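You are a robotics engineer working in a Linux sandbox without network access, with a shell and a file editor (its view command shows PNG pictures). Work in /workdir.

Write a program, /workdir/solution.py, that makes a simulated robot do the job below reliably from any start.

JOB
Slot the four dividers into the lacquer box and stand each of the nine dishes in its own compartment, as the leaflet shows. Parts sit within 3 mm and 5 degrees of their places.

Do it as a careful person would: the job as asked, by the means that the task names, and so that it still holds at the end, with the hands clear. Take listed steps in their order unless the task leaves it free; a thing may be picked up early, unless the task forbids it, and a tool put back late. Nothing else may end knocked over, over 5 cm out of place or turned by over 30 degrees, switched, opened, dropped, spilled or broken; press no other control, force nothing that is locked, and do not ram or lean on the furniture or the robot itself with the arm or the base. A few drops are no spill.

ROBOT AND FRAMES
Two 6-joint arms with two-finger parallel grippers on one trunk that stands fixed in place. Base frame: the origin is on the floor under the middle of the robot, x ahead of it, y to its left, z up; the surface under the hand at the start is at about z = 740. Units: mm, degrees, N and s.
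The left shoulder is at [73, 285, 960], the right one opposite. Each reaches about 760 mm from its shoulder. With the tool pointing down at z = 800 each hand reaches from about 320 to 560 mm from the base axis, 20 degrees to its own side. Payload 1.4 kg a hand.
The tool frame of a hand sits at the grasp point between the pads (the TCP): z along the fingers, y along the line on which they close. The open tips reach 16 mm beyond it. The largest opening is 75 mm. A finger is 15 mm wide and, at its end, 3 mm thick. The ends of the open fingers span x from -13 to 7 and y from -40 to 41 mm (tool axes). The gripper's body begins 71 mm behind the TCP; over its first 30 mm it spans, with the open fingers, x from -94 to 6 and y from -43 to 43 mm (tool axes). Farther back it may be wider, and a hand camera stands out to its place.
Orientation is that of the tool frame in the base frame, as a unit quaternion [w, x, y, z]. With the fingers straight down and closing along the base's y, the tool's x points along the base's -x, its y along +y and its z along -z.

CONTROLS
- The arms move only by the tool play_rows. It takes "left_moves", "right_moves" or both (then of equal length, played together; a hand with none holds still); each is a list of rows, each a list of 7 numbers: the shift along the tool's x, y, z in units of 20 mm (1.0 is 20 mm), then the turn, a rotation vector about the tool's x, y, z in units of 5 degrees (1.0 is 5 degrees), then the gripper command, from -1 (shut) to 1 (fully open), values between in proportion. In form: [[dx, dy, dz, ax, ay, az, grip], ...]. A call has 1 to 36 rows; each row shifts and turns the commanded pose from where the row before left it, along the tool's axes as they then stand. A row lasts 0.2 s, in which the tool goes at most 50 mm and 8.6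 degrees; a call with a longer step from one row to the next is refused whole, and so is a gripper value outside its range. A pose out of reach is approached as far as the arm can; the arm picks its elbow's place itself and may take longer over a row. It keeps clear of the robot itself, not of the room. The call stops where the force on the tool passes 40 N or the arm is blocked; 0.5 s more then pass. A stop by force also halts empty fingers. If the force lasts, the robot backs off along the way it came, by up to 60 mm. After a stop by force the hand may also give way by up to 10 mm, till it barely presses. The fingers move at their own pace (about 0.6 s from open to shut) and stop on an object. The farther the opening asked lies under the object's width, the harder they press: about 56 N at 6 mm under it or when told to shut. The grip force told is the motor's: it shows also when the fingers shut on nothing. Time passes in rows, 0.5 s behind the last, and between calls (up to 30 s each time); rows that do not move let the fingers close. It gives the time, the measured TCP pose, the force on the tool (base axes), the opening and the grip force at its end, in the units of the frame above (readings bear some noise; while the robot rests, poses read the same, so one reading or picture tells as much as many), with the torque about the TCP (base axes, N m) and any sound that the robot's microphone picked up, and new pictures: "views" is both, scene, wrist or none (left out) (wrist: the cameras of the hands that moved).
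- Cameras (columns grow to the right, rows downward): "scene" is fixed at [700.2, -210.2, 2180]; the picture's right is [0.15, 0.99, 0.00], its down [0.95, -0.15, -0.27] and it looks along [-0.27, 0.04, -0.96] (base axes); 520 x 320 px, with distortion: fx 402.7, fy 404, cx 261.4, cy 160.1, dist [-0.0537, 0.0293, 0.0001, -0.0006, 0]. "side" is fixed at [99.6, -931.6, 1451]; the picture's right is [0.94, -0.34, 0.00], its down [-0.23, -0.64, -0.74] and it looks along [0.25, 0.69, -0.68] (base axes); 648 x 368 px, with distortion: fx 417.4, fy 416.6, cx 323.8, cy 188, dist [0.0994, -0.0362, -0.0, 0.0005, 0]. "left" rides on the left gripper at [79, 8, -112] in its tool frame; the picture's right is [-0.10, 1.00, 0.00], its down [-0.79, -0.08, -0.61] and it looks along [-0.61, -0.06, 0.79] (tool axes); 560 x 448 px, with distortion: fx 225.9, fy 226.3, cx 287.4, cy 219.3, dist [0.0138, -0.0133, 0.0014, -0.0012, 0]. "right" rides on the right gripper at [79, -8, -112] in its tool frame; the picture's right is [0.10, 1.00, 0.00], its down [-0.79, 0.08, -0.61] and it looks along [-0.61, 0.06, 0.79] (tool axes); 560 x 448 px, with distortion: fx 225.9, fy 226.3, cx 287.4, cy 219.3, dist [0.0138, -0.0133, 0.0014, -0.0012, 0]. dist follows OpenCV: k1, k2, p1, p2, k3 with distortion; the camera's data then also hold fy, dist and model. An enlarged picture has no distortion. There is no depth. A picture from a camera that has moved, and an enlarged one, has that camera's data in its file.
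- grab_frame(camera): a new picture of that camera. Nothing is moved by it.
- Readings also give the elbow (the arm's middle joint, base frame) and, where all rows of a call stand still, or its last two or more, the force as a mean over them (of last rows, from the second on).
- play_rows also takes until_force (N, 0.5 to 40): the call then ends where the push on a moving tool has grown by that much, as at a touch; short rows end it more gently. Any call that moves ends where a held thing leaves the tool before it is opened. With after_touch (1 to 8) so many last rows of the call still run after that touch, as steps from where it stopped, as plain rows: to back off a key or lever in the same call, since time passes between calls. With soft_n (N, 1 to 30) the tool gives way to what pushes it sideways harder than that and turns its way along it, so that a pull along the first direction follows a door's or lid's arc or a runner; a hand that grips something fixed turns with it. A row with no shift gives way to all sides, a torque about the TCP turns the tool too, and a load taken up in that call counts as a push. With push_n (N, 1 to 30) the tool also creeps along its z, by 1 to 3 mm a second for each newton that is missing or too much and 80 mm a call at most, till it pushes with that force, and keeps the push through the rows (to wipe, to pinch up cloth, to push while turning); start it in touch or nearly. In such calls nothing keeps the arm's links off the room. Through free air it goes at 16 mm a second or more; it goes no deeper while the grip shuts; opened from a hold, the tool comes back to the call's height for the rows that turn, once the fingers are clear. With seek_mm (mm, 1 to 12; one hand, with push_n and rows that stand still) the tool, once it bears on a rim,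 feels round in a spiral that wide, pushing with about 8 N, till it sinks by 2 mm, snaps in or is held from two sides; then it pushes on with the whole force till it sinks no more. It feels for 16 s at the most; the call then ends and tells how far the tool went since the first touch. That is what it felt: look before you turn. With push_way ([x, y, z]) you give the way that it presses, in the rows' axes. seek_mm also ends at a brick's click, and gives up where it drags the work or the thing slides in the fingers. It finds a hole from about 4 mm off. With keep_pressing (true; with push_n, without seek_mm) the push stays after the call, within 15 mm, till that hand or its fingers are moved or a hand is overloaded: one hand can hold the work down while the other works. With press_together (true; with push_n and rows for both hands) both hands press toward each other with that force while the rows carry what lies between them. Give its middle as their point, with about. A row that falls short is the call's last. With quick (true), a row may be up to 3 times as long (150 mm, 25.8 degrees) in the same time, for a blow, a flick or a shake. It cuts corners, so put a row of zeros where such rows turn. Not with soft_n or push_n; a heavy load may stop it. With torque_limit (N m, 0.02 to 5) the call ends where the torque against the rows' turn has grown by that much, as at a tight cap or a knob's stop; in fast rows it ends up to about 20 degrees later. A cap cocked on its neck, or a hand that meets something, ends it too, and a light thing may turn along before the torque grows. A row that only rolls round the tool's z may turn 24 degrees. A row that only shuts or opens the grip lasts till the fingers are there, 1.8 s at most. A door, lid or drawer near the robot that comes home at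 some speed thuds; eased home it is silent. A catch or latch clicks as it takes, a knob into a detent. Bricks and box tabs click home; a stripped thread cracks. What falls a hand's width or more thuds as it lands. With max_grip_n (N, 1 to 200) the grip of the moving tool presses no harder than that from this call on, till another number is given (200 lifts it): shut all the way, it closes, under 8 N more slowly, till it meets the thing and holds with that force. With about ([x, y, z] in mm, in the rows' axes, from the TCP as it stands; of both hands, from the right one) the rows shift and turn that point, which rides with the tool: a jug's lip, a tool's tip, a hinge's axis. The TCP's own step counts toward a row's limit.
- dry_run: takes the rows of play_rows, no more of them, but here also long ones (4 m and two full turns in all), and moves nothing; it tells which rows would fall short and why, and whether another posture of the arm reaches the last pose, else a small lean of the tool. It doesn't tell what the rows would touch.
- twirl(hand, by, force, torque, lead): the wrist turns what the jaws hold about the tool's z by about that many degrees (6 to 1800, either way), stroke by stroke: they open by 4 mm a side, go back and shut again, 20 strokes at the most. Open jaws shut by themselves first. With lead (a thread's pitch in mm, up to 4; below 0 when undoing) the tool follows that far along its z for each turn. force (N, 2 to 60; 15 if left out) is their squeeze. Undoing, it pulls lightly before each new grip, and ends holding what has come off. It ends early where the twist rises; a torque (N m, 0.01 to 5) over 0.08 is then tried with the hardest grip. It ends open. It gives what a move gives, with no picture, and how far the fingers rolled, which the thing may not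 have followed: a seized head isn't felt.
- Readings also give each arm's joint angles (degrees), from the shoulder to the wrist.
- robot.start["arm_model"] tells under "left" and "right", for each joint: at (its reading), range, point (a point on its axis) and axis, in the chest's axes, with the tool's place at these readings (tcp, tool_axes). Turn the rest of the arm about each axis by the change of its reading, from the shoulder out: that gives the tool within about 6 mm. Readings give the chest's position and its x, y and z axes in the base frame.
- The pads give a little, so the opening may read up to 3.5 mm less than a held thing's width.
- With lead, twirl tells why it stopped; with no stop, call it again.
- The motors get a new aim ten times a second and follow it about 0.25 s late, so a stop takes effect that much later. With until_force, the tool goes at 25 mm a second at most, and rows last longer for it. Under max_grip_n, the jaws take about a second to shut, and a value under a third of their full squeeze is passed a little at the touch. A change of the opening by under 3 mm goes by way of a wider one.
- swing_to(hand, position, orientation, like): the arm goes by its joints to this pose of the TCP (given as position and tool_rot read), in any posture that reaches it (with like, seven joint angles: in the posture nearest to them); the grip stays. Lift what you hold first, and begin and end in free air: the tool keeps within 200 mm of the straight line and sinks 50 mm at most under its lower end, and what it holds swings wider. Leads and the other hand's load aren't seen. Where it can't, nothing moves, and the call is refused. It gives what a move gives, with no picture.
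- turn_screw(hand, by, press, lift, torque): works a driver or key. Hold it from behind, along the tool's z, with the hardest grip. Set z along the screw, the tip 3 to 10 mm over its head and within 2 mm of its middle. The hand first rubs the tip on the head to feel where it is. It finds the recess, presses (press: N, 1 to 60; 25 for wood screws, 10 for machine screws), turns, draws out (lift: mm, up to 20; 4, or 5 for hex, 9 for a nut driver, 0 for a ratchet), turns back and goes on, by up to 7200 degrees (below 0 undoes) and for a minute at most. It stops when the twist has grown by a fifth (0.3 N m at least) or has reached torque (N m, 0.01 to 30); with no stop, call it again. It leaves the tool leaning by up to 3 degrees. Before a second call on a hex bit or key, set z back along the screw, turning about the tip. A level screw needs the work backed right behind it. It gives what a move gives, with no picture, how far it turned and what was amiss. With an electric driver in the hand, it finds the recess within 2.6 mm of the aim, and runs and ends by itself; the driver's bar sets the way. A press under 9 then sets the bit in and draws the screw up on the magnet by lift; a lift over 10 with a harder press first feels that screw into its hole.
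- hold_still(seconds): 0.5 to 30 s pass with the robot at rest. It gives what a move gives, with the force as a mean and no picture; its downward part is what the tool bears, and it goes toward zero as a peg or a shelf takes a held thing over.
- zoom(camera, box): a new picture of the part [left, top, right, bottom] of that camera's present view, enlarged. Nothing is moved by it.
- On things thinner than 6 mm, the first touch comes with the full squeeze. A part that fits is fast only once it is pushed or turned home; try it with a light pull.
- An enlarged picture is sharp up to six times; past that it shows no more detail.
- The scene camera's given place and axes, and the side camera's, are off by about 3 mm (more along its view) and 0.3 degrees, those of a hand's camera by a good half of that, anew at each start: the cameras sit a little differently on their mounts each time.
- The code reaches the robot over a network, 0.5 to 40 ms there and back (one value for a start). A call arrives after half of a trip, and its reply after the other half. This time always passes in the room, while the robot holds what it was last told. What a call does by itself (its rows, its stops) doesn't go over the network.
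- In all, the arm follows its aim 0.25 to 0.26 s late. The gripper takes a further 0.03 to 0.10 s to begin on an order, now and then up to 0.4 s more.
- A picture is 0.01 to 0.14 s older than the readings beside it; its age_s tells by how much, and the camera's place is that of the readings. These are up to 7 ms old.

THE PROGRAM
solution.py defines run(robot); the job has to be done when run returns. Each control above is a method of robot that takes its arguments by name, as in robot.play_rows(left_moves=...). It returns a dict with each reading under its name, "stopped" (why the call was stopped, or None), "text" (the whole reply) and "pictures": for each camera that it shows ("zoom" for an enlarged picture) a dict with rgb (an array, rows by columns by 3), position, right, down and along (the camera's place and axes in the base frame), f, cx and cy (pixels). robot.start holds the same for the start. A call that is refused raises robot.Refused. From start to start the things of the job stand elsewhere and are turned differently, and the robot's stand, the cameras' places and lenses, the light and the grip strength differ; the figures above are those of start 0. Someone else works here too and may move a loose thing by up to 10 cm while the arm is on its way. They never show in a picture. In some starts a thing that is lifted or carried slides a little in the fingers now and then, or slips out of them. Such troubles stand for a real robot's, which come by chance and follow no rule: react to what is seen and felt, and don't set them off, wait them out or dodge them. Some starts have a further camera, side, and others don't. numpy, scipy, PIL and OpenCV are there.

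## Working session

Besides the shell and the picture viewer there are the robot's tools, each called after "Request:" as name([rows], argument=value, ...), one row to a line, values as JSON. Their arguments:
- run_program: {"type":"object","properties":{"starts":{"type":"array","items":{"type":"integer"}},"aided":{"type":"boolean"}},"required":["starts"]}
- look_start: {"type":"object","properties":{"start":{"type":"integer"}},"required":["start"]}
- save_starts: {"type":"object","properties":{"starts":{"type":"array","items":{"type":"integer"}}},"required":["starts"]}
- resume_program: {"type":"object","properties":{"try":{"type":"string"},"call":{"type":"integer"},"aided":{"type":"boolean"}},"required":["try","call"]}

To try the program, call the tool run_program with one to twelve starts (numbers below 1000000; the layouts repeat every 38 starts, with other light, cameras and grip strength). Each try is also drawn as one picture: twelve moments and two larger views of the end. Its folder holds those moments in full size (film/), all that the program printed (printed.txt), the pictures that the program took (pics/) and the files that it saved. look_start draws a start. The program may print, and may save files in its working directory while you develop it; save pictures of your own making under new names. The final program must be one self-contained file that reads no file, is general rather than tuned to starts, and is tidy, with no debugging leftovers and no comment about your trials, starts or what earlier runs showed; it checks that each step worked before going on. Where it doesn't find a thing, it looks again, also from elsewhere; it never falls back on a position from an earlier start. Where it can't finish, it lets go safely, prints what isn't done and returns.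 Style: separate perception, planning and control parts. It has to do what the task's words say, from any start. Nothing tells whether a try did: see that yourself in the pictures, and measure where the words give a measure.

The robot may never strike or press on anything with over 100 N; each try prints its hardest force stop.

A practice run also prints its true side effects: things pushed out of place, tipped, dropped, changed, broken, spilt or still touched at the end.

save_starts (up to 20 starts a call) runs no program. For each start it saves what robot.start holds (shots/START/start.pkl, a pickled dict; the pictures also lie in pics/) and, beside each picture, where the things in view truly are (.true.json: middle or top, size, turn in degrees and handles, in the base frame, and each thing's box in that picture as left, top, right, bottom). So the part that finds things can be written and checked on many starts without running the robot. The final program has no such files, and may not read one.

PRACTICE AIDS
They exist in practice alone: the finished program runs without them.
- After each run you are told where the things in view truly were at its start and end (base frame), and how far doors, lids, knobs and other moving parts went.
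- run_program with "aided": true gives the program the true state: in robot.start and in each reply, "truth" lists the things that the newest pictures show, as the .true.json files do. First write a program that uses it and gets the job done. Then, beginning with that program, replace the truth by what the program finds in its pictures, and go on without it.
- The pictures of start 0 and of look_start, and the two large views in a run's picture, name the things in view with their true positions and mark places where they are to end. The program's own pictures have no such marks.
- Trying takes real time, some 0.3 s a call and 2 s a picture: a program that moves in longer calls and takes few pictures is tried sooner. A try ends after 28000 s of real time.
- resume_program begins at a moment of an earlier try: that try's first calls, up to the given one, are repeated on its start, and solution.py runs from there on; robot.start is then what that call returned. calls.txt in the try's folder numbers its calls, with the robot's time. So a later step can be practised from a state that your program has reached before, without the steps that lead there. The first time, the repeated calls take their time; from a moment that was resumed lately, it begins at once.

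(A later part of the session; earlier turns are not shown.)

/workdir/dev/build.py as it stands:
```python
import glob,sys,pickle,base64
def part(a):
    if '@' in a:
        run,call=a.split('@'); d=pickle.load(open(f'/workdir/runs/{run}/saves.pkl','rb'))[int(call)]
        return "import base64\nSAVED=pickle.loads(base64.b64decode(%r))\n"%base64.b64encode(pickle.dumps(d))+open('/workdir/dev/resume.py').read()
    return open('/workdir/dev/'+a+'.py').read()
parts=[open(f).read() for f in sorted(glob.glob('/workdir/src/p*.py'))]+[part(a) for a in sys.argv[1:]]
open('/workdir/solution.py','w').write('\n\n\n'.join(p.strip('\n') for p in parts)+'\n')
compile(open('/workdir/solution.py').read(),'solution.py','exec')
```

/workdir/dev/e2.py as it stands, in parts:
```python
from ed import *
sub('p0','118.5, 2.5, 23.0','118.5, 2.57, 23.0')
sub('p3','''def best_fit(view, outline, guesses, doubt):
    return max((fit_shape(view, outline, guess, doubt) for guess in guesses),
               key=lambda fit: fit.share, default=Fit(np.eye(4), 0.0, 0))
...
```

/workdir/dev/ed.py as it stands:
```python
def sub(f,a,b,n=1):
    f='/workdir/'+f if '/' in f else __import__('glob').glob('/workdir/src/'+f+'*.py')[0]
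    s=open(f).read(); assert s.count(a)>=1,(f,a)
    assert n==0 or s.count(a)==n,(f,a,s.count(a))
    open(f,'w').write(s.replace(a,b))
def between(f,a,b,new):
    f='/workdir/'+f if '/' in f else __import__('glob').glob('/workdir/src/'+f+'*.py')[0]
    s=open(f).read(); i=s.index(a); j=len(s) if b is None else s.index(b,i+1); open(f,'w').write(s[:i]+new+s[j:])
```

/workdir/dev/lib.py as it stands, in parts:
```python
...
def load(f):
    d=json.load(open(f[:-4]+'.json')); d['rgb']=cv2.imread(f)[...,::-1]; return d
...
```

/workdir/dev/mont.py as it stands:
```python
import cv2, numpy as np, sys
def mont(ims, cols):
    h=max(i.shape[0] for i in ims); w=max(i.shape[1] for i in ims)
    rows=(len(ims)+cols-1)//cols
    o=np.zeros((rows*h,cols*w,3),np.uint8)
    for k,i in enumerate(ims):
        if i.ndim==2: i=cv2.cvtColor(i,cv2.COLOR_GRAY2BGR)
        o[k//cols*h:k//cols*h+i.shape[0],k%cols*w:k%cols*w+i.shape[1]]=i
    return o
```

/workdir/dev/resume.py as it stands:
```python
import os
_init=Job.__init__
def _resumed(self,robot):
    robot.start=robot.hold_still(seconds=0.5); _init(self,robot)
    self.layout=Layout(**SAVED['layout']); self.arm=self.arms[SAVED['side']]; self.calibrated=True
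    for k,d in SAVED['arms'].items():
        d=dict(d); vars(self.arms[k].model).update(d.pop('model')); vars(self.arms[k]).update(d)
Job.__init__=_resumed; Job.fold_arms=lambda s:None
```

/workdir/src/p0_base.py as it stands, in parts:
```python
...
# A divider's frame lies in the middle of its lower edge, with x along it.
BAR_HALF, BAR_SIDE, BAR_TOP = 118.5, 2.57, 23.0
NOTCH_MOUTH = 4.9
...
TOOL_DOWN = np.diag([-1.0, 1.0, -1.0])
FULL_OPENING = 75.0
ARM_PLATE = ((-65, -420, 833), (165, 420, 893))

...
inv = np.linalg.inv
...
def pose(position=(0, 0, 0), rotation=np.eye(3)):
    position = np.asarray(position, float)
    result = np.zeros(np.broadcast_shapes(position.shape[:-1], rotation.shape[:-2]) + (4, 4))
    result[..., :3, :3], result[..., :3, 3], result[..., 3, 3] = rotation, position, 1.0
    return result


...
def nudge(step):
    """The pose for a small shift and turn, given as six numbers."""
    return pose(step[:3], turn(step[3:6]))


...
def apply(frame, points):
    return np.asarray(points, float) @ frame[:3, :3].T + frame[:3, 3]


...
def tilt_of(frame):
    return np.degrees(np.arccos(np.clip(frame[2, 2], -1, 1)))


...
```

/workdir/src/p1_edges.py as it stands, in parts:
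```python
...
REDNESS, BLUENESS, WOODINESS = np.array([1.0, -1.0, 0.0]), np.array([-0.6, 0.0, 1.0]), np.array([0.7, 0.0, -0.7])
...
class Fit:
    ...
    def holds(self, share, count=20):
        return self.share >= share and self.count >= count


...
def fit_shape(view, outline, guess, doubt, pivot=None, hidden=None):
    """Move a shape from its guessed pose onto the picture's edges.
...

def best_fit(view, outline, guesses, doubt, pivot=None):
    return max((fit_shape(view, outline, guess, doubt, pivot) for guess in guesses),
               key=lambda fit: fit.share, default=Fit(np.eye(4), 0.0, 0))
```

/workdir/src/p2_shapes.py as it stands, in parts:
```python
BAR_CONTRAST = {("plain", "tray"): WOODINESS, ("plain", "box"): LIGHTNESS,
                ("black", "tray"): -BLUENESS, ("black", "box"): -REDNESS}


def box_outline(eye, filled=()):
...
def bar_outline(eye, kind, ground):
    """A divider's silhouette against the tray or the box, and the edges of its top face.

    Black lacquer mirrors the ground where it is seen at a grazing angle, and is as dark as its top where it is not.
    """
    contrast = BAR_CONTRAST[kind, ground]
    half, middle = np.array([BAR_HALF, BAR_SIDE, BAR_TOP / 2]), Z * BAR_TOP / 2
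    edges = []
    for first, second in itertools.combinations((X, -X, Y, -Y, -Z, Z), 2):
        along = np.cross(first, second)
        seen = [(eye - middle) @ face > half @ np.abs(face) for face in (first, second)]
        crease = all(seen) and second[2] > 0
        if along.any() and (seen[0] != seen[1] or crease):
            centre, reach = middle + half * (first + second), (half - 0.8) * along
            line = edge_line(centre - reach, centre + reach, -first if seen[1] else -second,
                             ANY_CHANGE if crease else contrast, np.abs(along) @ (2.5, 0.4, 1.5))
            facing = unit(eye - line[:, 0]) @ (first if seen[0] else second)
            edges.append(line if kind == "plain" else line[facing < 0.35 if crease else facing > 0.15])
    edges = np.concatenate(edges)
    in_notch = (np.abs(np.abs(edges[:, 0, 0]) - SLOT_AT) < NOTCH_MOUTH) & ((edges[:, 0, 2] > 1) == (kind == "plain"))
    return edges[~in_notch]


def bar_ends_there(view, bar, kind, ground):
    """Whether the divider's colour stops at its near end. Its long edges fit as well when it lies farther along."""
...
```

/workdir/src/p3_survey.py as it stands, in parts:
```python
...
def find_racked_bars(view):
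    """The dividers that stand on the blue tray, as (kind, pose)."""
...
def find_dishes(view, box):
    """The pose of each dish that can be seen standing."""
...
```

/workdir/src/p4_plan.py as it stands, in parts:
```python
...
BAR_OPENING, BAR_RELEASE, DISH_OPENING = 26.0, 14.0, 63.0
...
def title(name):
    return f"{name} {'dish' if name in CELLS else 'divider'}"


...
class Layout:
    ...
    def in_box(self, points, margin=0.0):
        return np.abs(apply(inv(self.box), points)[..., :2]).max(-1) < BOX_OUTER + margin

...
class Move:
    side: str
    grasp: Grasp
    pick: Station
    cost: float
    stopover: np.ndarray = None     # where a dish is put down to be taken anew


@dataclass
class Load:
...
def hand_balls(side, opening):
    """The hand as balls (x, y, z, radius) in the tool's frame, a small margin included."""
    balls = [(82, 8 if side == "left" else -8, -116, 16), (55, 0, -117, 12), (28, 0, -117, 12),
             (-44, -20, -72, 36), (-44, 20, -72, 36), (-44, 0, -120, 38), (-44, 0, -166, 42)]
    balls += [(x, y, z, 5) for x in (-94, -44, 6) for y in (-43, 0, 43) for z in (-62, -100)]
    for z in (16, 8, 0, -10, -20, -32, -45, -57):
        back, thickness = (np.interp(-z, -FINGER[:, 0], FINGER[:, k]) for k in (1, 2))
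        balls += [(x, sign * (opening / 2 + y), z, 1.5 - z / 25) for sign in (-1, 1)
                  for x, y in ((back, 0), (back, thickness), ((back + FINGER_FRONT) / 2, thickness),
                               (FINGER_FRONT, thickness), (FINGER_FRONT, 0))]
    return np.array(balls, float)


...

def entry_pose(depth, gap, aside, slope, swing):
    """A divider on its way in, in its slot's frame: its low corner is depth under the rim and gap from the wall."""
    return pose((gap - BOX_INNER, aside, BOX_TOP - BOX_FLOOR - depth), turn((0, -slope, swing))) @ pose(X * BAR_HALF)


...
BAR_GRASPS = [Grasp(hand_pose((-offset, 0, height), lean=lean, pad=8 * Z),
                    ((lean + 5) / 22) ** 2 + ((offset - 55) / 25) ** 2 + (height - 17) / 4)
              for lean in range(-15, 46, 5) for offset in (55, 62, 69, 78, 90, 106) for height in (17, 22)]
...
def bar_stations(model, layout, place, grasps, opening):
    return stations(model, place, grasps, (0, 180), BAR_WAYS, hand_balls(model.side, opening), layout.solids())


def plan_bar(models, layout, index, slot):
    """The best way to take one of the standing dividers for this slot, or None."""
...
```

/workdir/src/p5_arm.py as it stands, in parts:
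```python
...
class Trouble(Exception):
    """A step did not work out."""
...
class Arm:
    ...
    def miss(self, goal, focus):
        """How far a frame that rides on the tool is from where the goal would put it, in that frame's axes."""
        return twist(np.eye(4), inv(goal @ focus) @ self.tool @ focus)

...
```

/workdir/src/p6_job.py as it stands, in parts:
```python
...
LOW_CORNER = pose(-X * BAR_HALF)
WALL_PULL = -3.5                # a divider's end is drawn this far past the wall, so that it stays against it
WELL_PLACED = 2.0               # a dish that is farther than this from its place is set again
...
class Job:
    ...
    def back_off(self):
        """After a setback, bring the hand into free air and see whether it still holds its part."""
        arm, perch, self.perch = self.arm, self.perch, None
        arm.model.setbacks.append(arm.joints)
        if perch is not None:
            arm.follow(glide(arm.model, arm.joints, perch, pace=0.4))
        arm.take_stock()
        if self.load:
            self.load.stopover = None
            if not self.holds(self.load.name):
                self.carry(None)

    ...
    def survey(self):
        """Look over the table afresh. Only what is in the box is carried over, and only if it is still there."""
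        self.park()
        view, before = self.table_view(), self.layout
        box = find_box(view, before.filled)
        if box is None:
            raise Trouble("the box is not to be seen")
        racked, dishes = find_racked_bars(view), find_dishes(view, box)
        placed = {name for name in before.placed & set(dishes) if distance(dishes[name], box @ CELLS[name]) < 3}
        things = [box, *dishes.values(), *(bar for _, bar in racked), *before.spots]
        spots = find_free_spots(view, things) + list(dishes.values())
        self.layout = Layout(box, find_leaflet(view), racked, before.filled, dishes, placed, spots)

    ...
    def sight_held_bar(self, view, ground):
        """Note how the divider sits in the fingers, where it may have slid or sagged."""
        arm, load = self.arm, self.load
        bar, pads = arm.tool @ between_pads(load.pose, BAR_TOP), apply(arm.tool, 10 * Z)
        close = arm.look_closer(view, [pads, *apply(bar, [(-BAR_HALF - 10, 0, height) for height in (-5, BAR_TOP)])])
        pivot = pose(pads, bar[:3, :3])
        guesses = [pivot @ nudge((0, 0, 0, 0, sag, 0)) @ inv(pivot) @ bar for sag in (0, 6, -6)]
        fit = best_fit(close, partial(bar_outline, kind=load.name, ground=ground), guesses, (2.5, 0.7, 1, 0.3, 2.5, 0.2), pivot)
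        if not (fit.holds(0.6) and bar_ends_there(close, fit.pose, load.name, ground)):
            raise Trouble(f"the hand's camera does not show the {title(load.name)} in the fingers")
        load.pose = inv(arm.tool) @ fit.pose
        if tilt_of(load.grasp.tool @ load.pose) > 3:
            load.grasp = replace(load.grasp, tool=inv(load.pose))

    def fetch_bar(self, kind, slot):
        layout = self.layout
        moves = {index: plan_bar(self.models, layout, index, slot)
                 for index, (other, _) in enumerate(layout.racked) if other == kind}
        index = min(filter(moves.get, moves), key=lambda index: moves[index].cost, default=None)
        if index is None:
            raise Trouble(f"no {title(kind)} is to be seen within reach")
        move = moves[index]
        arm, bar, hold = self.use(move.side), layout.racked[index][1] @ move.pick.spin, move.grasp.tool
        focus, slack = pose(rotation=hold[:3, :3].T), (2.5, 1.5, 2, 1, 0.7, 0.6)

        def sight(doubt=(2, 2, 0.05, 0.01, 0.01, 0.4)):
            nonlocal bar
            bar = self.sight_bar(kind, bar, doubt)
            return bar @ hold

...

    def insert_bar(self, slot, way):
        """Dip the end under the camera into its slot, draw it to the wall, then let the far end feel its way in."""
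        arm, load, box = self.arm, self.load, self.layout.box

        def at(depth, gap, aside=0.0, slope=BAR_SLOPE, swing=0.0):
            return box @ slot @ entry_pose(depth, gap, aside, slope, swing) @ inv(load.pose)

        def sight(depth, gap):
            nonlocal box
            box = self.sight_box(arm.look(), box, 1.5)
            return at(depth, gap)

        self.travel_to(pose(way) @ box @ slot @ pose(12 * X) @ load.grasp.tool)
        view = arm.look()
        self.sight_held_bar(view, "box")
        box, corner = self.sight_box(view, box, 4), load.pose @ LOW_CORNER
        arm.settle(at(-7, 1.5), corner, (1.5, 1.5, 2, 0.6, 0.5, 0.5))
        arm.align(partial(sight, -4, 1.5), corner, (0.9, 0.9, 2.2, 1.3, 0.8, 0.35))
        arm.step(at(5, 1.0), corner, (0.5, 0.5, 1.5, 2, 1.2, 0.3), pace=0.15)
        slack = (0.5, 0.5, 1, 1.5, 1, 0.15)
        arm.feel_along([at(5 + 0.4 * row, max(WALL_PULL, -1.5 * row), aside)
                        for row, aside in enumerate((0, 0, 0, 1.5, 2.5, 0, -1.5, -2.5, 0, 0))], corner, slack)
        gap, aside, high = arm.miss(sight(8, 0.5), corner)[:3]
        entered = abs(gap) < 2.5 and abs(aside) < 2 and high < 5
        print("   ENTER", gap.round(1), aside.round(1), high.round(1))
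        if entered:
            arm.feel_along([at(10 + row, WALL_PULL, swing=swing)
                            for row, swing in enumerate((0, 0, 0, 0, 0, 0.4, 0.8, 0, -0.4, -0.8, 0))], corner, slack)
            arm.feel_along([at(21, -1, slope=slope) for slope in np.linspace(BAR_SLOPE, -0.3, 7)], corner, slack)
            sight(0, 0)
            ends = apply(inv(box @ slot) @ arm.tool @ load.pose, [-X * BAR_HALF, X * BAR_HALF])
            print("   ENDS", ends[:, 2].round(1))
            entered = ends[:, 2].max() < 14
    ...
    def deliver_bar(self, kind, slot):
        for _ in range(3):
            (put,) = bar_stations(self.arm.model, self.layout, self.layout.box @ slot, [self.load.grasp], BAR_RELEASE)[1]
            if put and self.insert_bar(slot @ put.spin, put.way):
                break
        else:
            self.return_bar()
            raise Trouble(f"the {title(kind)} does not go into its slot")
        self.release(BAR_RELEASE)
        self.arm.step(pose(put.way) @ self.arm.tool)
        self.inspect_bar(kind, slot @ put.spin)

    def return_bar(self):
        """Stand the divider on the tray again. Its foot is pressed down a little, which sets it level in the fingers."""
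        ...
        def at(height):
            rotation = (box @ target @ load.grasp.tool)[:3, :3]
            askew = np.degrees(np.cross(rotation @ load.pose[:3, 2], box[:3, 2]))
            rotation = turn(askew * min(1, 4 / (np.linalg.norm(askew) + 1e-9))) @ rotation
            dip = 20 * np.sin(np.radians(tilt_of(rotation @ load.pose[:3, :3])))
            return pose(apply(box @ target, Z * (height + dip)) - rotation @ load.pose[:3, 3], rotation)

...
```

View /workdir/dev/a.png

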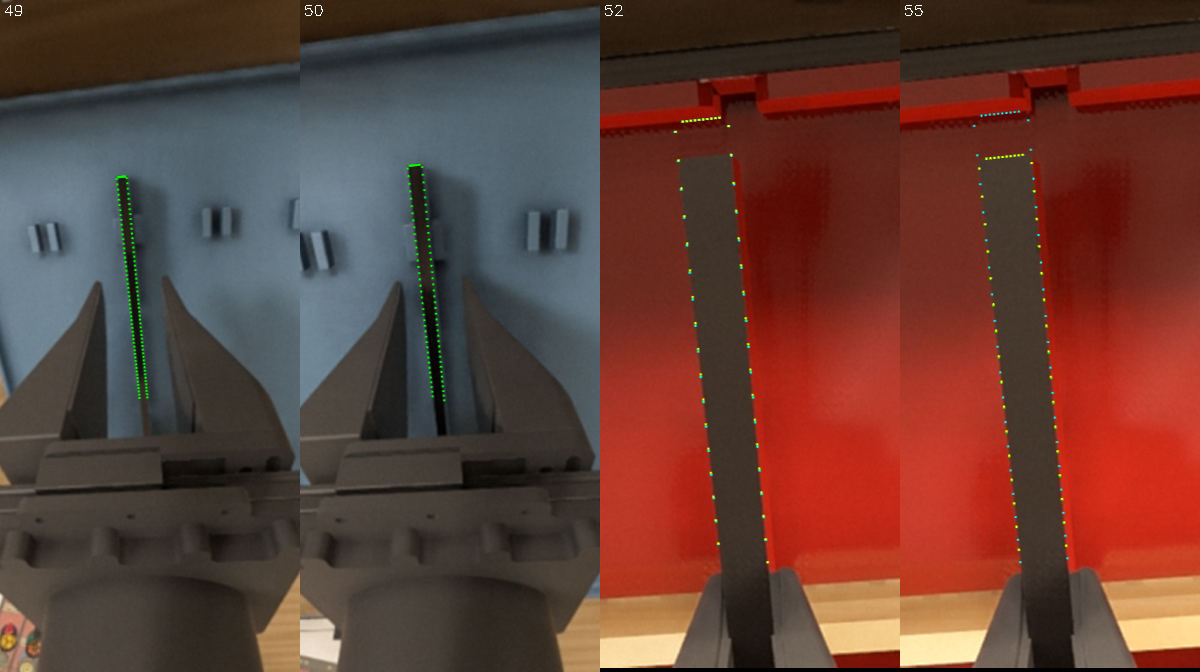

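```bash
cd /workdir/dev; cat > e3.py <<'E'
from ed import *
sub('p0','118.5, 2.57, 23.0','118.5, 2.5, 23.0')
sub('p2','''("black", "box"): -REDNESS}
''','''("black", "box"): -REDNESS}
BAR_BLOOM = {"plain": 0.1, "black": -0.03}      # a light thing looks a little wider than it is, a dark one narrower
''')
sub('p2','np.array([BAR_HALF, BAR_SIDE, BAR_TOP / 2])','np.array([BAR_HALF, BAR_SIDE + BAR_BLOOM[kind], BAR_TOP / 2])')
between('p6','''        pivot = pose(pads, bar[:3, :3])''','''        if tilt_of(load.grasp.tool''','''        pivot, outline = pose(pads, bar[:3, :3]), partial(bar_outline, kind=load.name, ground=ground)
        fits = [fit_shape(close, outline, pivot @ nudge((0, 0, 0, 0, sag, 0)) @ inv(pivot) @ bar,
                          (slide, 0.7, slide / 3, 0.2, 2.5, 0.2), pivot) for slide, sag in ((0.7, 0), (3, 0), (3, 7), (3, -6))]
        fits = [fit for fit in fits if fit.holds(0.6) and bar_ends_there(close, fit.pose, load.name, ground)]
        if not fits:
            raise Trouble(f"the hand's camera does not show the {title(load.name)} in the fingers")
        load.pose = inv(arm.tool) @ next(fit.pose for fit in fits if all(fit.share > other.share - 0.04 for other in fits))
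''')
sub('p1','guesses, doubt, pivot=None):\n    return max((fit_shape(view, outline, guess, doubt, pivot)','guesses, doubt):\n    return max((fit_shape(view, outline, guess, doubt)')
sub('p6','def insert_bar(self, slot, way):','def insert_bar(self, slot, way, gap):')
sub('p6','''box @ slot @ pose(12 * X) @ load.grasp.tool)''','''box @ slot @ showing_pose(load.grasp))''')
sub('p6','''at(-7, 1.5)''','at(-7, gap)'); sub('p6','partial(sight, -4, 1.5)','partial(sight, -4, gap)'); sub('p6','at(5, 1.0)','at(5, gap - 0.5)')
sub('p6','''        gap, aside, high = arm.miss(sight(8, 0.5), corner)[:3]
        entered = abs(gap) < 2.5 and abs(aside) < 2 and high < 5
        print("   ENTER", gap.round(1), aside.round(1), high.round(1))''','''        short, aside, high = arm.miss(sight(8, 0), corner)[:3]
        entered = abs(short) < 3 and abs(aside) < 2 and high < 4
        print("   ENTER", short.round(1), aside.round(1), high.round(1))''')
between('p6','''        for _ in range(3):
            (put,) = bar''','''        else:
            self.return_bar()''','''        load = self.load
        for gap in ENTRY_GAPS[load.setbacks:]:
            (put,) = bar_stations(self.arm.model, self.layout, self.layout.box @ slot, [load.grasp], BAR_RELEASE)[1]
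            if put and self.insert_bar(slot @ put.spin, put.way, gap):
                break
''')
sub('p6','WALL_PULL = -3.5 ','ENTRY_GAPS = (2.0, 3.6, 1.0)    # how far from the wall a divider\'s end is let down, try by try\nWALL_PULL = -4.0 ')
sub('p6','''            self.load.stopover = None
''','''            self.load.stopover, self.load.setbacks = None, self.load.setbacks + 1
''')
sub('p4','''    stopover: np.ndarray = None

    def corners''','''    stopover: np.ndarray = None
    setbacks: int = 0

    def corners''')
sub('p4','''def entry_pose''','''def showing_pose(grasp):
    """The tool's pose for a divider over its slot, so far inward that its end is seen against the box's floor."""
    camera_beyond_end = -BAR_HALF - apply(grasp.tool, HAND_CAMERA)[0]
    return pose(X * np.clip(16 - 0.45 * camera_beyond_end, 0, 22)) @ grasp.tool


def entry_pose''')
sub('p0','FULL_OPENING = 75.0','FULL_OPENING = 75.0\nHAND_CAMERA = np.array([82.0, 0.0, -116.0])')
sub('p4','''    balls = [(82, 8 if side == "left" else -8, -116, 16),''','''    balls = [(*HAND_CAMERA + Y * (8 if side == "left" else -8), 16),''')
sub('p6','''        racked, dishes = find_racked_bars(view), find_dishes(view, box)
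''','''        racked, dishes = find_racked_bars(view), find_dishes(view, box)
        racked += [(kind, box @ inv(before.box) @ bar) for kind, bar in before.racked if before.in_box(bar[:3, 3])]
''')
sub('p6','''        moves = {index: plan_bar(self.models, layout, index, slot)
                 for index, (other, _) in enumerate(layout.racked) if other == kind}
''','''        choice = [index for index, (other, _) in enumerate(layout.racked) if other == kind]
        choice = [index for index in choice if layout.in_box(layout.racked[index][1][:3, 3])] or choice
        moves = {index: plan_bar(self.models, layout, index, slot) for index in choice}
''')
E
python3 e3.py; python3 build.py trace; python3 -c "
from lib import *
print(hand_balls('left',20)[0], showing_pose(BAR_GRASPS[0]))"
```

```text
[  82.    8. -116.   16.] [[ -0.97   0.    -0.26 -30.93]
 [  0.     1.     0.     0.  ]
 [  0.26   0.    -0.97  24.73]
 [  0.     0.     0.     1.  ]]
```

Request:
run_program(starts=[39,44,53,56,60,65,72,73,42,43,46,47], aided=true)

```text
start 39: the program ran to its end; ended at 810 s after 433 calls; force stops 0; side effects: none; picture: runs/023_start39/film.png
truly, at the start (base frame, mm): lacquer box middle [370.0, -55.0, 755.0], turned -91.0 degrees; plain divider middle [397.0, 266.0, 755.0], turned 0.0 degrees; black divider middle [398.0, 316.0, 755.0], turned 0.0 degrees; plain divider middle [397.0, 166.0, 755.0], turned 0.0 degrees; black divider middle [397.0, 216.0, 755.0], turned 0.0 degrees; black bean dish middle [415.0, -407.0, 764.0], turned -90.0 degrees; egg roll dish middle [230.0, -235.0, 762.0], turned 172.0 degrees; kelp roll dish middle [457.0, -228.0, 764.0], turned 99.0 degrees; fish cake dish middle [563.0, -546.0, 760.0], turned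 111.0 degrees; prawn dish middle [555.0, -117.0, 760.0], turned -99.0 degrees; chestnut dish middle [545.0, -296.0, 764.0], turned -169.0 degrees; lotus root dish middle [323.0, -346.0, 764.0], turned 138.0 degrees; salmon roe dish middle [712.0, -446.0, 760.0], turned 60.0 degrees; carrot dish middle [436.0, -330.0, 764.0], turned -45.0 degrees; serving tray middle [415.0, -325.0, 746.0], turned -90.0 degrees; divider tray middle [397.0, 241.0, 746.0], turned -90.0 degrees
truly, at the end (base frame, mm): lacquer box middle [370.0, -55.0, 755.0], turned -91.0 degrees; plain divider middle [330.0, -55.0, 758.0], turned -91.0 degrees; black divider middle [369.0, -95.0, 758.0], turned -1.0 degrees; plain divider middle [409.0, -56.0, 758.0], turned -91.0 degrees; black divider middle [370.0, -16.0, 758.0], turned -1.0 degrees; black bean dish middle [450.0, 23.0, 767.0], turned -40.0 degrees; egg roll dish middle [448.0, -56.0, 767.0], turned 58.0 degrees; kelp roll dish middle [448.0, -136.0, 767.0], turned 179.0 degrees; fish cake dish middle [371.0, 22.0, 767.0], turned 89.0 degrees; prawn dish middle [370.0, -55.0, 767.0], turned -60.0 degrees; chestnut dish middle [368.0, -134.0, 767.0], turned -130.0 degrees; lotus root dish middle [291.0, 24.0, 767.0], turned -169.0 degrees; salmon roe dish middle [291.0, -54.0, 767.0], turned 109.0 degrees; carrot dish middle [289.0, -134.0, 767.0], turned 5.0 degrees; divider tray middle [397.0, 242.0, 746.0], turned -91.0 degrees

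start 44: the program ran to its end; ended at 560 s after 332 calls; force stops 0; side effects: none; picture: runs/023_start44/film.png
truly, at the start (base frame, mm): lacquer box middle [415.0, -40.0, 755.0], turned -94.0 degrees; plain divider middle [465.0, 268.0, 755.0], turned 2.0 degrees; black divider middle [463.0, 318.0, 755.0], turned 2.0 degrees; plain divider middle [469.0, 168.0, 755.0], turned 2.0 degrees; black divider middle [467.0, 218.0, 755.0], turned 2.0 degrees; black bean dish middle [370.0, -228.0, 764.0], turned -57.0 degrees; egg roll dish middle [522.0, -230.0, 764.0], turned 175.0 degrees; kelp roll dish middle [466.0, -554.0, 760.0], turned -168.0 degrees; fish cake dish middle [390.0, -520.0, 760.0], turned -80.0 degrees; prawn dish middle [562.0, -348.0, 764.0], turned 174.0 degrees; chestnut dish middle [448.0, -333.0, 764.0], turned -20.0 degrees; lotus root dish middle [661.0, -533.0, 760.0], turned 26.0 degrees; salmon roe dish middle [366.0, -332.0, 764.0], turned 49.0 degrees; carrot dish middle [779.0, -320.0, 760.0], turned -56.0 degrees; serving tray middle [465.0, -325.0, 746.0], turned -90.0 degrees; divider tray middle [466.0, 243.0, 746.0], turned -88.0 degrees
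truly, at the end (base frame, mm): lacquer box middle [415.0, -40.0, 755.0], turned -94.0 degrees; plain divider middle [454.0, -43.0, 758.0], turned -94.0 degrees; black divider middle [412.0, -79.0, 758.0], turned -4.0 degrees; plain divider middle [376.0, -37.0, 758.0], turned -95.0 degrees; black divider middle [418.0, -1.0, 758.0], turned -4.0 degrees; black bean dish middle [501.0, 33.0, 767.0], turned -27.0 degrees; egg roll dish middle [493.0, -122.0, 772.0], turned 180.0 degrees; kelp roll dish middle [466.0, -554.0, 760.0], turned -168.0 degrees; fish cake dish middle [390.0, -520.0, 760.0], turned -80.0 degrees; prawn dish middle [562.0, -348.0, 764.0], turned 174.0 degrees; chestnut dish middle [448.0, -333.0, 764.0], turned -20.0 degrees; lotus root dish middle [661.0, -533.0, 760.0], turned 26.0 degrees; salmon roe dish middle [366.0, -332.0, 764.0], turned 49.0 degrees; carrot dish middle [779.0, -320.0, 760.0], turned -56.0 degrees; divider tray middle [466.0, 243.0, 746.0], turned -88.0 degrees

start 53: the program ran to its end; ended at 686 s after 342 calls; force stops 0; side effects: none; picture: runs/023_start53/film.png
truly, at the start (base frame, mm): lacquer box middle [346.0, -47.0, 755.0], turned 87.0 degrees; plain divider middle [358.0, 270.0, 755.0], turned -5.0 degrees; black divider middle [362.0, 320.0, 755.0], turned -5.0 degrees; plain divider middle [350.0, 171.0, 755.0], turned -5.0 degrees; black divider middle [354.0, 221.0, 755.0], turned -5.0 degrees; black bean dish middle [365.0, -407.0, 764.0], turned -90.0 degrees; egg roll dish middle [545.0, -468.0, 760.0], turned 86.0 degrees; kelp roll dish middle [372.0, -322.0, 764.0], turned -101.0 degrees; fish cake dish middle [368.0, -498.0, 760.0], turned -156.0 degrees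; prawn dish middle [269.0, -229.0, 764.0], turned 110.0 degrees; chestnut dish middle [177.0, -268.0, 760.0], turned 84.0 degrees; lotus root dish middle [228.0, -489.0, 760.0], turned -57.0 degrees; salmon roe dish middle [497.0, -268.0, 765.0], turned 59.0 degrees; carrot dish middle [467.0, -349.0, 764.0], turned -111.0 degrees; divider tray middle [356.0, 245.0, 746.0], turned -95.0 degrees; serving tray middle [365.0, -325.0, 746.0], turned -90.0 degrees
truly, at the end (base frame, mm): lacquer box middle [346.0, -47.0, 755.0], turned 87.0 degrees; plain divider middle [307.0, -45.0, 758.0], turned -93.0 degrees; black divider middle [348.0, -8.0, 758.0], turned -3.0 degrees; plain divider middle [386.0, -49.0, 758.0], turned -93.0 degrees; black divider middle [344.0, -86.0, 758.0], turned -3.0 degrees; black bean dish middle [430.0, 27.0, 767.0], turned -30.0 degrees; egg roll dish middle [426.0, -52.0, 767.0], turned -126.0 degrees; kelp roll dish middle [420.0, -130.0, 767.0], turned -52.0 degrees; fish cake dish middle [350.0, 30.0, 767.0], turned -77.0 degrees; prawn dish middle [345.0, -47.0, 767.0], turned 110.0 degrees; chestnut dish middle [177.0, -268.0, 760.0], turned 84.0 degrees; lotus root dish middle [228.0, -489.0, 760.0], turned -57.0 degrees; salmon roe dish middle [497.0, -268.0, 764.0], turned 59.0 degrees; carrot dish middle [467.0, -349.0, 764.0], turned -111.0 degrees; serving tray middle [365.0, -325.0, 746.0], turned -90.0 degrees; divider tray middle [356.0, 246.0, 746.0], turned -95.0 degrees

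start 56: the program ran to its end; ended at 848 s after 492 calls; force stops 0; side effects: none; picture: runs/023_start56/film.png
truly, at the start (base frame, mm): lacquer box middle [360.0, -39.0, 755.0], turned -88.0 degrees; plain divider middle [415.0, 260.0, 755.0], turned 0.0 degrees; black divider middle [415.0, 310.0, 755.0], turned 0.0 degrees; plain divider middle [415.0, 160.0, 755.0], turned 0.0 degrees; black divider middle [415.0, 210.0, 755.0], turned 0.0 degrees; black bean dish middle [440.0, -520.0, 760.0], turned -49.0 degrees; egg roll dish middle [723.0, -335.0, 760.0], turned 7.0 degrees; kelp roll dish middle [315.0, -325.0, 764.0], turned -16.0 degrees; fish cake dish middle [443.0, -412.0, 764.0], turned 121.0 degrees; prawn dish middle [230.0, -246.0, 762.0], turned -7.0 degrees; chestnut dish middle [515.0, -325.0, 764.0], turned 95.0 degrees; lotus root dish middle [325.0, -517.0, 760.0], turned 2.0 degrees; salmon roe dish middle [326.0, -231.0, 764.0], turned -37.0 degrees; carrot dish middle [423.0, -285.0, 764.0], turned -174.0 degrees; serving tray middle [415.0, -325.0, 746.0], turned -90.0 degrees; divider tray middle [415.0, 235.0, 746.0], turned -90.0 degrees
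truly, at the end (base frame, mm): lacquer box middle [360.0, -39.0, 755.0], turned -88.0 degrees; plain divider middle [399.0, -38.0, 758.0], turned -88.0 degrees; black divider middle [358.0, 0.0, 758.0], turned 2.0 degrees; plain divider middle [320.0, -40.0, 758.0], turned -88.0 degrees; black divider middle [360.0, -78.0, 759.0], turned 2.0 degrees; black bean dish middle [436.0, 41.0, 767.0], turned 29.0 degrees; egg roll dish middle [439.0, -37.0, 767.0], turned 139.0 degrees; kelp roll dish middle [441.0, -115.0, 767.0], turned 42.0 degrees; fish cake dish middle [358.0, 39.0, 767.0], turned -168.0 degrees; prawn dish middle [360.0, -38.0, 767.0], turned 22.0 degrees; chestnut dish middle [361.0, -117.0, 767.0], turned 80.0 degrees; lotus root dish middle [279.0, 36.0, 767.0], turned 92.0 degrees; salmon roe dish middle [280.0, -109.0, 772.0], turned 84.0 degrees; carrot dish middle [423.0, -285.0, 764.0], turned -174.0 degrees; divider tray middle [415.0, 235.0, 746.0], turned -90.0 degrees

start 60: the program ran to its end; ended at 897 s after 495 calls; force stops 0; side effects: none; picture: runs/023_start60/film.png
truly, at the start (base frame, mm): lacquer box middle [532.0, 0.0, 755.0], turned -90.0 degrees; plain divider middle [565.0, 310.0, 755.0], turned 0.0 degrees; black divider middle [565.0, 360.0, 755.0], turned 0.0 degrees; plain divider middle [565.0, 210.0, 755.0], turned 0.0 degrees; black divider middle [565.0, 260.0, 755.0], turned 0.0 degrees; black bean dish middle [604.0, -471.0, 760.0], turned 4.0 degrees; egg roll dish middle [665.0, -193.0, 764.0], turned -53.0 degrees; kelp roll dish middle [465.0, -275.0, 764.0], turned -16.0 degrees; fish cake dish middle [692.0, -477.0, 760.0], turned 93.0 degrees; prawn dish middle [456.0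, -178.0, 764.0], turned -156.0 degrees; chestnut dish middle [483.0, -351.0, 764.0], turned 87.0 degrees; lotus root dish middle [380.0, -297.0, 762.0], turned 175.0 degrees; salmon roe dish middle [477.0, -444.0, 760.0], turned -12.0 degrees; carrot dish middle [579.0, -284.0, 764.0], turned -100.0 degrees; divider tray middle [565.0, 285.0, 746.0], turned -90.0 degrees
truly, at the end (base frame, mm): lacquer box middle [531.0, 0.0, 755.0], turned -90.0 degrees; plain divider middle [571.0, 0.0, 758.0], turned -90.0 degrees; black divider middle [531.0, 39.0, 758.0], turned 0.0 degrees; plain divider middle [492.0, 0.0, 758.0], turned -90.0 degrees; black divider middle [531.0, -40.0, 758.0], turned 0.0 degrees; black bean dish middle [611.0, 78.0, 767.0], turned 34.0 degrees; egg roll dish middle [612.0, 0.0, 767.0], turned -43.0 degrees; kelp roll dish middle [613.0, -79.0, 767.0], turned 13.0 degrees; fish cake dish middle [532.0, 79.0, 767.0], turned 139.0 degrees; prawn dish middle [531.0, -1.0, 767.0], turned -137.0 degrees; chestnut dish middle [532.0, -79.0, 767.0], turned 127.0 degrees; lotus root dish middle [453.0, 79.0, 767.0], turned -136.0 degrees; salmon roe dish middle [453.0, -1.0, 767.0], turned 37.0 degrees; carrot dish middle [452.0, -80.0, 767.0], turned -59.0 degrees

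start 65: the program ran to its end; ended at 1129 s after 593 calls; force stops 0; side effects: none; picture: runs/023_start65/film.png
truly, at the start (base frame, mm): lacquer box middle [352.0, -57.0, 755.0], turned -90.0 degrees; plain divider middle [415.0, 260.0, 755.0], turned 0.0 degrees; black divider middle [415.0, 310.0, 755.0], turned 0.0 degrees; plain divider middle [415.0, 160.0, 755.0], turned 0.0 degrees; black divider middle [415.0, 210.0, 755.0], turned 0.0 degrees; black bean dish middle [230.0, -373.0, 762.0], turned -15.0 degrees; egg roll dish middle [726.0, -333.0, 760.0], turned -27.0 degrees; kelp roll dish middle [382.0, -527.0, 760.0], turned 50.0 degrees; fish cake dish middle [513.0, -386.0, 764.0], turned 108.0 degrees; prawn dish middle [532.0, -45.0, 760.0], turned 94.0 degrees; chestnut dish middle [532.0, -122.0, 760.0], turned -65.0 degrees; lotus root dish middle [348.0, -301.0, 764.0], turned -156.0 degrees; salmon roe dish middle [538.0, -273.0, 764.0], turned -59.0 degrees; carrot dish middle [435.0, -417.0, 764.0], turned -73.0 degrees; serving tray middle [415.0, -325.0, 746.0], turned -90.0 degrees; divider tray middle [415.0, 235.0, 746.0], turned -90.0 degrees
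truly, at the end (base frame, mm): lacquer box middle [352.0, -57.0, 755.0], turned -90.0 degrees; plain divider middle [313.0, -57.0, 758.0], turned -90.0 degrees; black divider middle [352.0, -17.0, 758.0], turned 0.0 degrees; plain divider middle [392.0, -57.0, 758.0], turned -90.0 degrees; black divider middle [352.0, -97.0, 758.0], turned 0.0 degrees; black bean dish middle [433.0, 22.0, 767.0], turned -164.0 degrees; egg roll dish middle [431.0, -58.0, 767.0], turned -26.0 degrees; kelp roll dish middle [431.0, -137.0, 767.0], turned 128.0 degrees; fish cake dish middle [354.0, 21.0, 767.0], turned 167.0 degrees; prawn dish middle [352.0, -57.0, 767.0], turned 94.0 degrees; chestnut dish middle [352.0, -136.0, 767.0], turned -36.0 degrees; lotus root dish middle [272.0, 25.0, 767.0], turned -158.0 degrees; salmon roe dish middle [538.0, -273.0, 764.0], turned -59.0 degrees; carrot dish middle [435.0, -417.0, 764.0], turned -73.0 degrees; divider tray middle [415.0, 235.0, 746.0], turned -90.0 degrees; serving tray middle [415.0, -325.0, 746.0], turned -90.0 degrees

start 72: the program ran to its end; ended at 780 s after 401 calls; force stops 0; side effects: none; picture: runs/023_start72/film.png
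truly, at the start (base frame, mm): lacquer box middle [506.0, -43.0, 755.0], turned 97.0 degrees; plain divider middle [515.0, 260.0, 755.0], turned 0.0 degrees; black divider middle [515.0, 310.0, 755.0], turned 0.0 degrees; plain divider middle [515.0, 160.0, 755.0], turned 0.0 degrees; black divider middle [515.0, 210.0, 755.0], turned 0.0 degrees; black bean dish middle [501.0, -520.0, 760.0], turned 141.0 degrees; egg roll dish middle [615.0, -296.0, 764.0], turned -40.0 degrees; kelp roll dish middle [520.0, -376.0, 764.0], turned 115.0 degrees; fish cake dish middle [753.0, -517.0, 760.0], turned -84.0 degrees; prawn dish middle [330.0, -236.0, 762.0], turned -156.0 degrees; chestnut dish middle [716.0, -403.0, 760.0], turned 166.0 degrees; lotus root dish middle [362.0, -489.0, 760.0], turned 17.0 degrees; salmon roe dish middle [515.0, -243.0, 764.0], turned 169.0 degrees; carrot dish middle [330.0, -367.0, 762.0], turned 117.0 degrees; divider tray middle [515.0, 235.0, 746.0], turned -90.0 degrees; serving tray middle [515.0, -325.0, 746.0], turned -90.0 degrees
truly, at the end (base frame, mm): lacquer box middle [506.0, -42.0, 755.0], turned 97.0 degrees; plain divider middle [545.0, -38.0, 758.0], turned -83.0 degrees; black divider middle [511.0, -82.0, 758.0], turned 7.0 degrees; plain divider middle [467.0, -47.0, 758.0], turned -83.0 degrees; black divider middle [501.0, -4.0, 758.0], turned 7.0 degrees; black bean dish middle [576.0, 45.0, 767.0], turned -150.0 degrees; egg roll dish middle [583.0, -34.0, 767.0], turned 8.0 degrees; kelp roll dish middle [594.0, -112.0, 767.0], turned 152.0 degrees; fish cake dish middle [753.0, -517.0, 760.0], turned -84.0 degrees; prawn dish middle [330.0, -236.0, 762.0], turned -156.0 degrees; chestnut dish middle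 [716.0, -403.0, 760.0], turned 166.0 degrees; lotus root dish middle [362.0, -489.0, 760.0], turned 17.0 degrees; salmon roe dish middle [515.0, -243.0, 764.0], turned 169.0 degrees; carrot dish middle [330.0, -367.0, 762.0], turned 117.0 degrees

start 73: the program ran to its end; ended at 948 s after 471 calls; force stops 0; side effects: none; picture: runs/023_start73/film.png
truly, at the start (base frame, mm): lacquer box middle [300.0, 1.0, 755.0], turned -92.0 degrees; plain divider middle [360.0, 310.0, 755.0], turned -1.0 degrees; black divider middle [361.0, 360.0, 755.0], turned -1.0 degrees; plain divider middle [359.0, 210.0, 755.0], turned -1.0 degrees; black divider middle [359.0, 260.0, 755.0], turned -1.0 degrees; black bean dish middle [456.0, -367.0, 764.0], turned -27.0 degrees; egg roll dish middle [491.0, 104.0, 760.0], turned 135.0 degrees; kelp roll dish middle [674.0, -316.0, 760.0], turned 162.0 degrees; fish cake dish middle [456.0, -456.0, 760.0], turned 175.0 degrees; prawn dish middle [265.0, -193.0, 764.0], turned 58.0 degrees; chestnut dish middle [451.0, -196.0, 764.0], turned -36.0 degrees; lotus root dish middle [367.0, -463.0, 760.0], turned 149.0 degrees; salmon roe dish middle [368.0, -344.0, 764.0], turned -124.0 degrees; carrot dish middle [245.0, -309.0, 764.0], turned -66.0 degrees; serving tray middle [365.0, -275.0, 746.0], turned -90.0 degrees; divider tray middle [360.0, 285.0, 746.0], turned -91.0 degrees
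truly, at the end (base frame, mm): lacquer box middle [300.0, 1.0, 755.0], turned -92.0 degrees; plain divider middle [340.0, 0.0, 758.0], turned -92.0 degrees; black divider middle [299.0, -38.0, 758.0], turned -2.0 degrees; plain divider middle [261.0, 2.0, 758.0], turned -92.0 degrees; black divider middle [302.0, 40.0, 758.0], turned -2.0 degrees; black bean dish middle [381.0, 78.0, 767.0], turned 10.0 degrees; egg roll dish middle [377.0, -1.0, 767.0], turned 155.0 degrees; kelp roll dish middle [376.0, -82.0, 767.0], turned -159.0 degrees; fish cake dish middle [303.0, 79.0, 767.0], turned -134.0 degrees; prawn dish middle [301.0, 0.0, 767.0], turned 150.0 degrees; chestnut dish middle [297.0, -79.0, 767.0], turned -26.0 degrees; lotus root dish middle [224.0, 83.0, 767.0], turned 150.0 degrees; salmon roe dish middle [222.0, 3.0, 767.0], turned -23.0 degrees; carrot dish middle [245.0, -309.0, 764.0], turned -66.0 degrees; divider tray middle [360.0, 285.0, 746.0], turned -91.0 degrees; serving tray middle [365.0, -275.0, 746.0], turned -90.0 degrees

start 42: the program ran to its end; ended at 790 s after 415 calls; force stops 0; side effects: none; picture: runs/023_start42/film.png
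truly, at the start (base frame, mm): lacquer box middle [315.0, -43.0, 755.0], turned -95.0 degrees; plain divider middle [365.0, 260.0, 755.0], turned 0.0 degrees; black divider middle [365.0, 310.0, 755.0], turned 0.0 degrees; plain divider middle [365.0, 160.0, 755.0], turned 0.0 degrees; black divider middle [365.0, 210.0, 755.0], turned 0.0 degrees; black bean dish middle [365.0, -407.0, 764.0], turned -90.0 degrees; egg roll dish middle [483.0, -358.0, 764.0], turned 23.0 degrees; kelp roll dish middle [229.0, -547.0, 760.0], turned 80.0 degrees; fish cake dish middle [354.0, -339.0, 764.0], turned 6.0 degrees; prawn dish middle [265.0, -243.0, 764.0], turned 58.0 degrees; chestnut dish middle [544.0, -541.0, 760.0], turned 93.0 degrees; lotus root dish middle [265.0, -407.0, 764.0], turned 132.0 degrees; salmon roe dish middle [399.0, -239.0, 764.0], turned 35.0 degrees; carrot dish middle [432.0, -545.0, 760.0], turned -23.0 degrees; serving tray middle [365.0, -325.0, 746.0], turned -90.0 degrees; divider tray middle [365.0, 235.0, 746.0], turned -90.0 degrees
truly, at the end (base frame, mm): lacquer box middle [315.0, -43.0, 755.0], turned -95.0 degrees; plain divider middle [355.0, -46.0, 758.0], turned -95.0 degrees; black divider middle [312.0, -82.0, 758.0], turned -5.0 degrees; plain divider middle [276.0, -39.0, 758.0], turned -95.0 degrees; black divider middle [320.0, -3.0, 758.0], turned -5.0 degrees; black bean dish middle [403.0, 28.0, 767.0], turned -10.0 degrees; egg roll dish middle [393.0, -51.0, 767.0], turned 83.0 degrees; kelp roll dish middle [387.0, -129.0, 767.0], turned -161.0 degrees; fish cake dish middle [322.0, 35.0, 767.0], turned 64.0 degrees; prawn dish middle [315.0, -44.0, 767.0], turned 48.0 degrees; chestnut dish middle [308.0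, -122.0, 767.0], turned 163.0 degrees; lotus root dish middle [244.0, 44.0, 767.0], turned -117.0 degrees; salmon roe dish middle [237.0, -36.0, 767.0], turned 176.0 degrees; carrot dish middle [230.0, -114.0, 767.0], turned 7.0 degrees; divider tray middle [365.0, 235.0, 746.0], turned -90.0 degrees; serving tray middle [365.0, -325.0, 746.0], turned -90.0 degrees
truly, parts that move: gift box left front ear turns from 90 (shut) to 0 (open) degrees: -0 at the start, -0 to -0 on the way, -0 at the end; gift box front wall turns from 90 (shut) to 0 (open) degrees: 0 at the start, 0 to 0 on the way, 0 at the end; gift box right front ear turns from 90 (shut) to 0 (open) degrees: -0 at the start, -0 to -0 on the way, -0 at the end

start 43: the program ran to its end; ended at 823 s after 454 calls; force stops 0; side effects: none; picture: runs/023_start43/film.png
truly, at the start (base frame, mm): lacquer box middle [388.0, -90.0, 755.0], turned -88.0 degrees; plain divider middle [405.0, 219.0, 755.0], turned 3.0 degrees; black divider middle [402.0, 269.0, 755.0], turned 3.0 degrees; plain divider middle [411.0, 119.0, 755.0], turned 3.0 degrees; black divider middle [408.0, 169.0, 755.0], turned 3.0 degrees; black bean dish middle [414.0, -574.0, 760.0], turned 74.0 degrees; egg roll dish middle [494.0, -367.0, 764.0], turned -148.0 degrees; kelp roll dish middle [315.0, -375.0, 764.0], turned -16.0 degrees; fish cake dish middle [515.0, -457.0, 764.0], turned 21.0 degrees; prawn dish middle [379.0, -290.0, 764.0], turned 0.0 degrees; chestnut dish middle [578.0, -567.0, 760.0], turned 74.0 degrees; lotus root dish middle [315.0, -457.0, 764.0], turned 132.0 degrees; salmon roe dish middle [405.0, -450.0, 764.0], turned 145.0 degrees; carrot dish middle [660.0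, -463.0, 760.0], turned 20.0 degrees; serving tray middle [415.0, -375.0, 746.0], turned -90.0 degrees; divider tray middle [407.0, 194.0, 746.0], turned -87.0 degrees
truly, at the end (base frame, mm): lacquer box middle [388.0, -90.0, 755.0], turned -88.0 degrees; plain divider middle [427.0, -89.0, 758.0], turned -88.0 degrees; black divider middle [386.0, -51.0, 758.0], turned 2.0 degrees; plain divider middle [348.0, -92.0, 758.0], turned -88.0 degrees; black divider middle [389.0, -130.0, 758.0], turned 2.0 degrees; black bean dish middle [462.0, -9.0, 767.0], turned -96.0 degrees; egg roll dish middle [468.0, -88.0, 767.0], turned -77.0 degrees; kelp roll dish middle [471.0, -167.0, 767.0], turned 42.0 degrees; fish cake dish middle [384.0, -13.0, 767.0], turned 99.0 degrees; prawn dish middle [388.0, -91.0, 767.0], turned 59.0 degrees; chestnut dish middle [393.0, -169.0, 767.0], turned 153.0 degrees; lotus root dish middle [306.0, -15.0, 767.0], turned -138.0 degrees; salmon roe dish middle [309.0, -94.0, 767.0], turned -135.0 degrees; carrot dish middle [311.0, -173.0, 767.0], turned 89.0 degrees; divider tray middle [407.0, 194.0, 746.0], turned -87.0 degrees

start 46: the program ran to its end; ended at 824 s after 438 calls; force stops 0; side effects: none; picture: runs/023_start46/film.png
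truly, at the start (base frame, mm): lacquer box middle [424.0, -6.0, 755.0], turned -90.0 degrees; plain divider middle [453.0, 314.0, 755.0], turned -4.0 degrees; black divider middle [456.0, 364.0, 755.0], turned -4.0 degrees; plain divider middle [446.0, 214.0, 755.0], turned -4.0 degrees; black divider middle [449.0, 264.0, 755.0], turned -4.0 degrees; black bean dish middle [419.0, -364.0, 764.0], turned -180.0 degrees; egg roll dish middle [501.0, -181.0, 764.0], turned -84.0 degrees; kelp roll dish middle [365.0, -275.0, 764.0], turned -16.0 degrees; fish cake dish middle [654.0, -435.0, 760.0], turned 8.0 degrees; prawn dish middle [365.0, -193.0, 764.0], turned 58.0 degrees; chestnut dish middle [553.0, -323.0, 764.0], turned 95.0 degrees; lotus root dish middle [456.0, -487.0, 760.0], turned -90.0 degrees; salmon roe dish middle [476.0, -258.0, 764.0], turned -34.0 degrees; carrot dish middle [280.0, -355.0, 762.0], turned -150.0 degrees; divider tray middle [451.0, 289.0, 746.0], turned -94.0 degrees; serving tray middle [465.0, -275.0, 746.0], turned -90.0 degrees
truly, at the end (base frame, mm): lacquer box middle [424.0, -6.0, 755.0], turned -90.0 degrees; plain divider middle [463.0, -6.0, 758.0], turned -90.0 degrees; black divider middle [424.0, 34.0, 758.0], turned 0.0 degrees; plain divider middle [384.0, -5.0, 758.0], turned -90.0 degrees; black divider middle [423.0, -45.0, 758.0], turned 0.0 degrees; black bean dish middle [504.0, 74.0, 767.0], turned -130.0 degrees; egg roll dish middle [504.0, -6.0, 767.0], turned -64.0 degrees; kelp roll dish middle [504.0, -85.0, 767.0], turned 24.0 degrees; fish cake dish middle [424.0, 72.0, 767.0], turned 67.0 degrees; prawn dish middle [424.0, -7.0, 767.0], turned 87.0 degrees; chestnut dish middle [424.0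, -85.0, 767.0], turned 144.0 degrees; lotus root dish middle [345.0, 75.0, 767.0], turned 32.0 degrees; salmon roe dish middle [345.0, -6.0, 767.0], turned 7.0 degrees; carrot dish middle [343.0, -84.0, 767.0], turned -71.0 degrees; divider tray middle [451.0, 289.0, 746.0], turned -94.0 degrees

start 47: the program ran to its end; ended at 762 s after 410 calls; force stops 0; side effects: none; picture: runs/023_start47/film.png
truly, at the start (base frame, mm): lacquer box middle [420.0, -95.0, 755.0], turned -90.0 degrees; plain divider middle [469.0, 214.0, 755.0], turned -3.0 degrees; black divider middle [471.0, 264.0, 755.0], turned -3.0 degrees; plain divider middle [463.0, 114.0, 755.0], turned -3.0 degrees; black divider middle [466.0, 164.0, 755.0], turned -3.0 degrees; black bean dish middle [384.0, -456.0, 764.0], turned -151.0 degrees; egg roll dish middle [554.0, -432.0, 764.0], turned -46.0 degrees; kelp roll dish middle [755.0, -365.0, 760.0], turned 178.0 degrees; fish cake dish middle [431.0, -586.0, 760.0], turned 39.0 degrees; prawn dish middle [339.0, -366.0, 764.0], turned -129.0 degrees; chestnut dish middle [445.0, -378.0, 764.0], turned 74.0 degrees; lotus root dish middle [572.0, -551.0, 760.0], turned 117.0 degrees; salmon roe dish middle [340.0, -286.0, 764.0], turned -106.0 degrees; carrot dish middle [602.0, -203.0, 760.0], turned 9.0 degrees; divider tray middle [467.0, 189.0, 746.0], turned -93.0 degrees; serving tray middle [465.0, -375.0, 746.0], turned -90.0 degrees
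truly, at the end (base frame, mm): lacquer box middle [420.0, -95.0, 755.0], turned -90.0 degrees; plain divider middle [459.0, -95.0, 758.0], turned -90.0 degrees; black divider middle [420.0, -135.0, 758.0], turned 0.0 degrees; plain divider middle [380.0, -95.0, 758.0], turned -90.0 degrees; black divider middle [420.0, -55.0, 758.0], turned 0.0 degrees; black bean dish middle [499.0, -17.0, 767.0], turned -73.0 degrees; egg roll dish middle [499.0, -96.0, 767.0], turned 93.0 degrees; kelp roll dish middle [499.0, -173.0, 767.0], turned -154.0 degrees; fish cake dish middle [420.0, -17.0, 767.0], turned 129.0 degrees; prawn dish middle [419.0, -96.0, 767.0], turned -59.0 degrees; chestnut dish middle [418.0, -174.0, 767.0], turned 63.0 degrees; lotus root dish middle [341.0, -16.0, 767.0], turned -164.0 degrees; salmon roe dish middle [341.0, -96.0, 767.0], turned -56.0 degrees; carrot dish middle [341.0, -176.0, 767.0], turned 40.0 degrees
```

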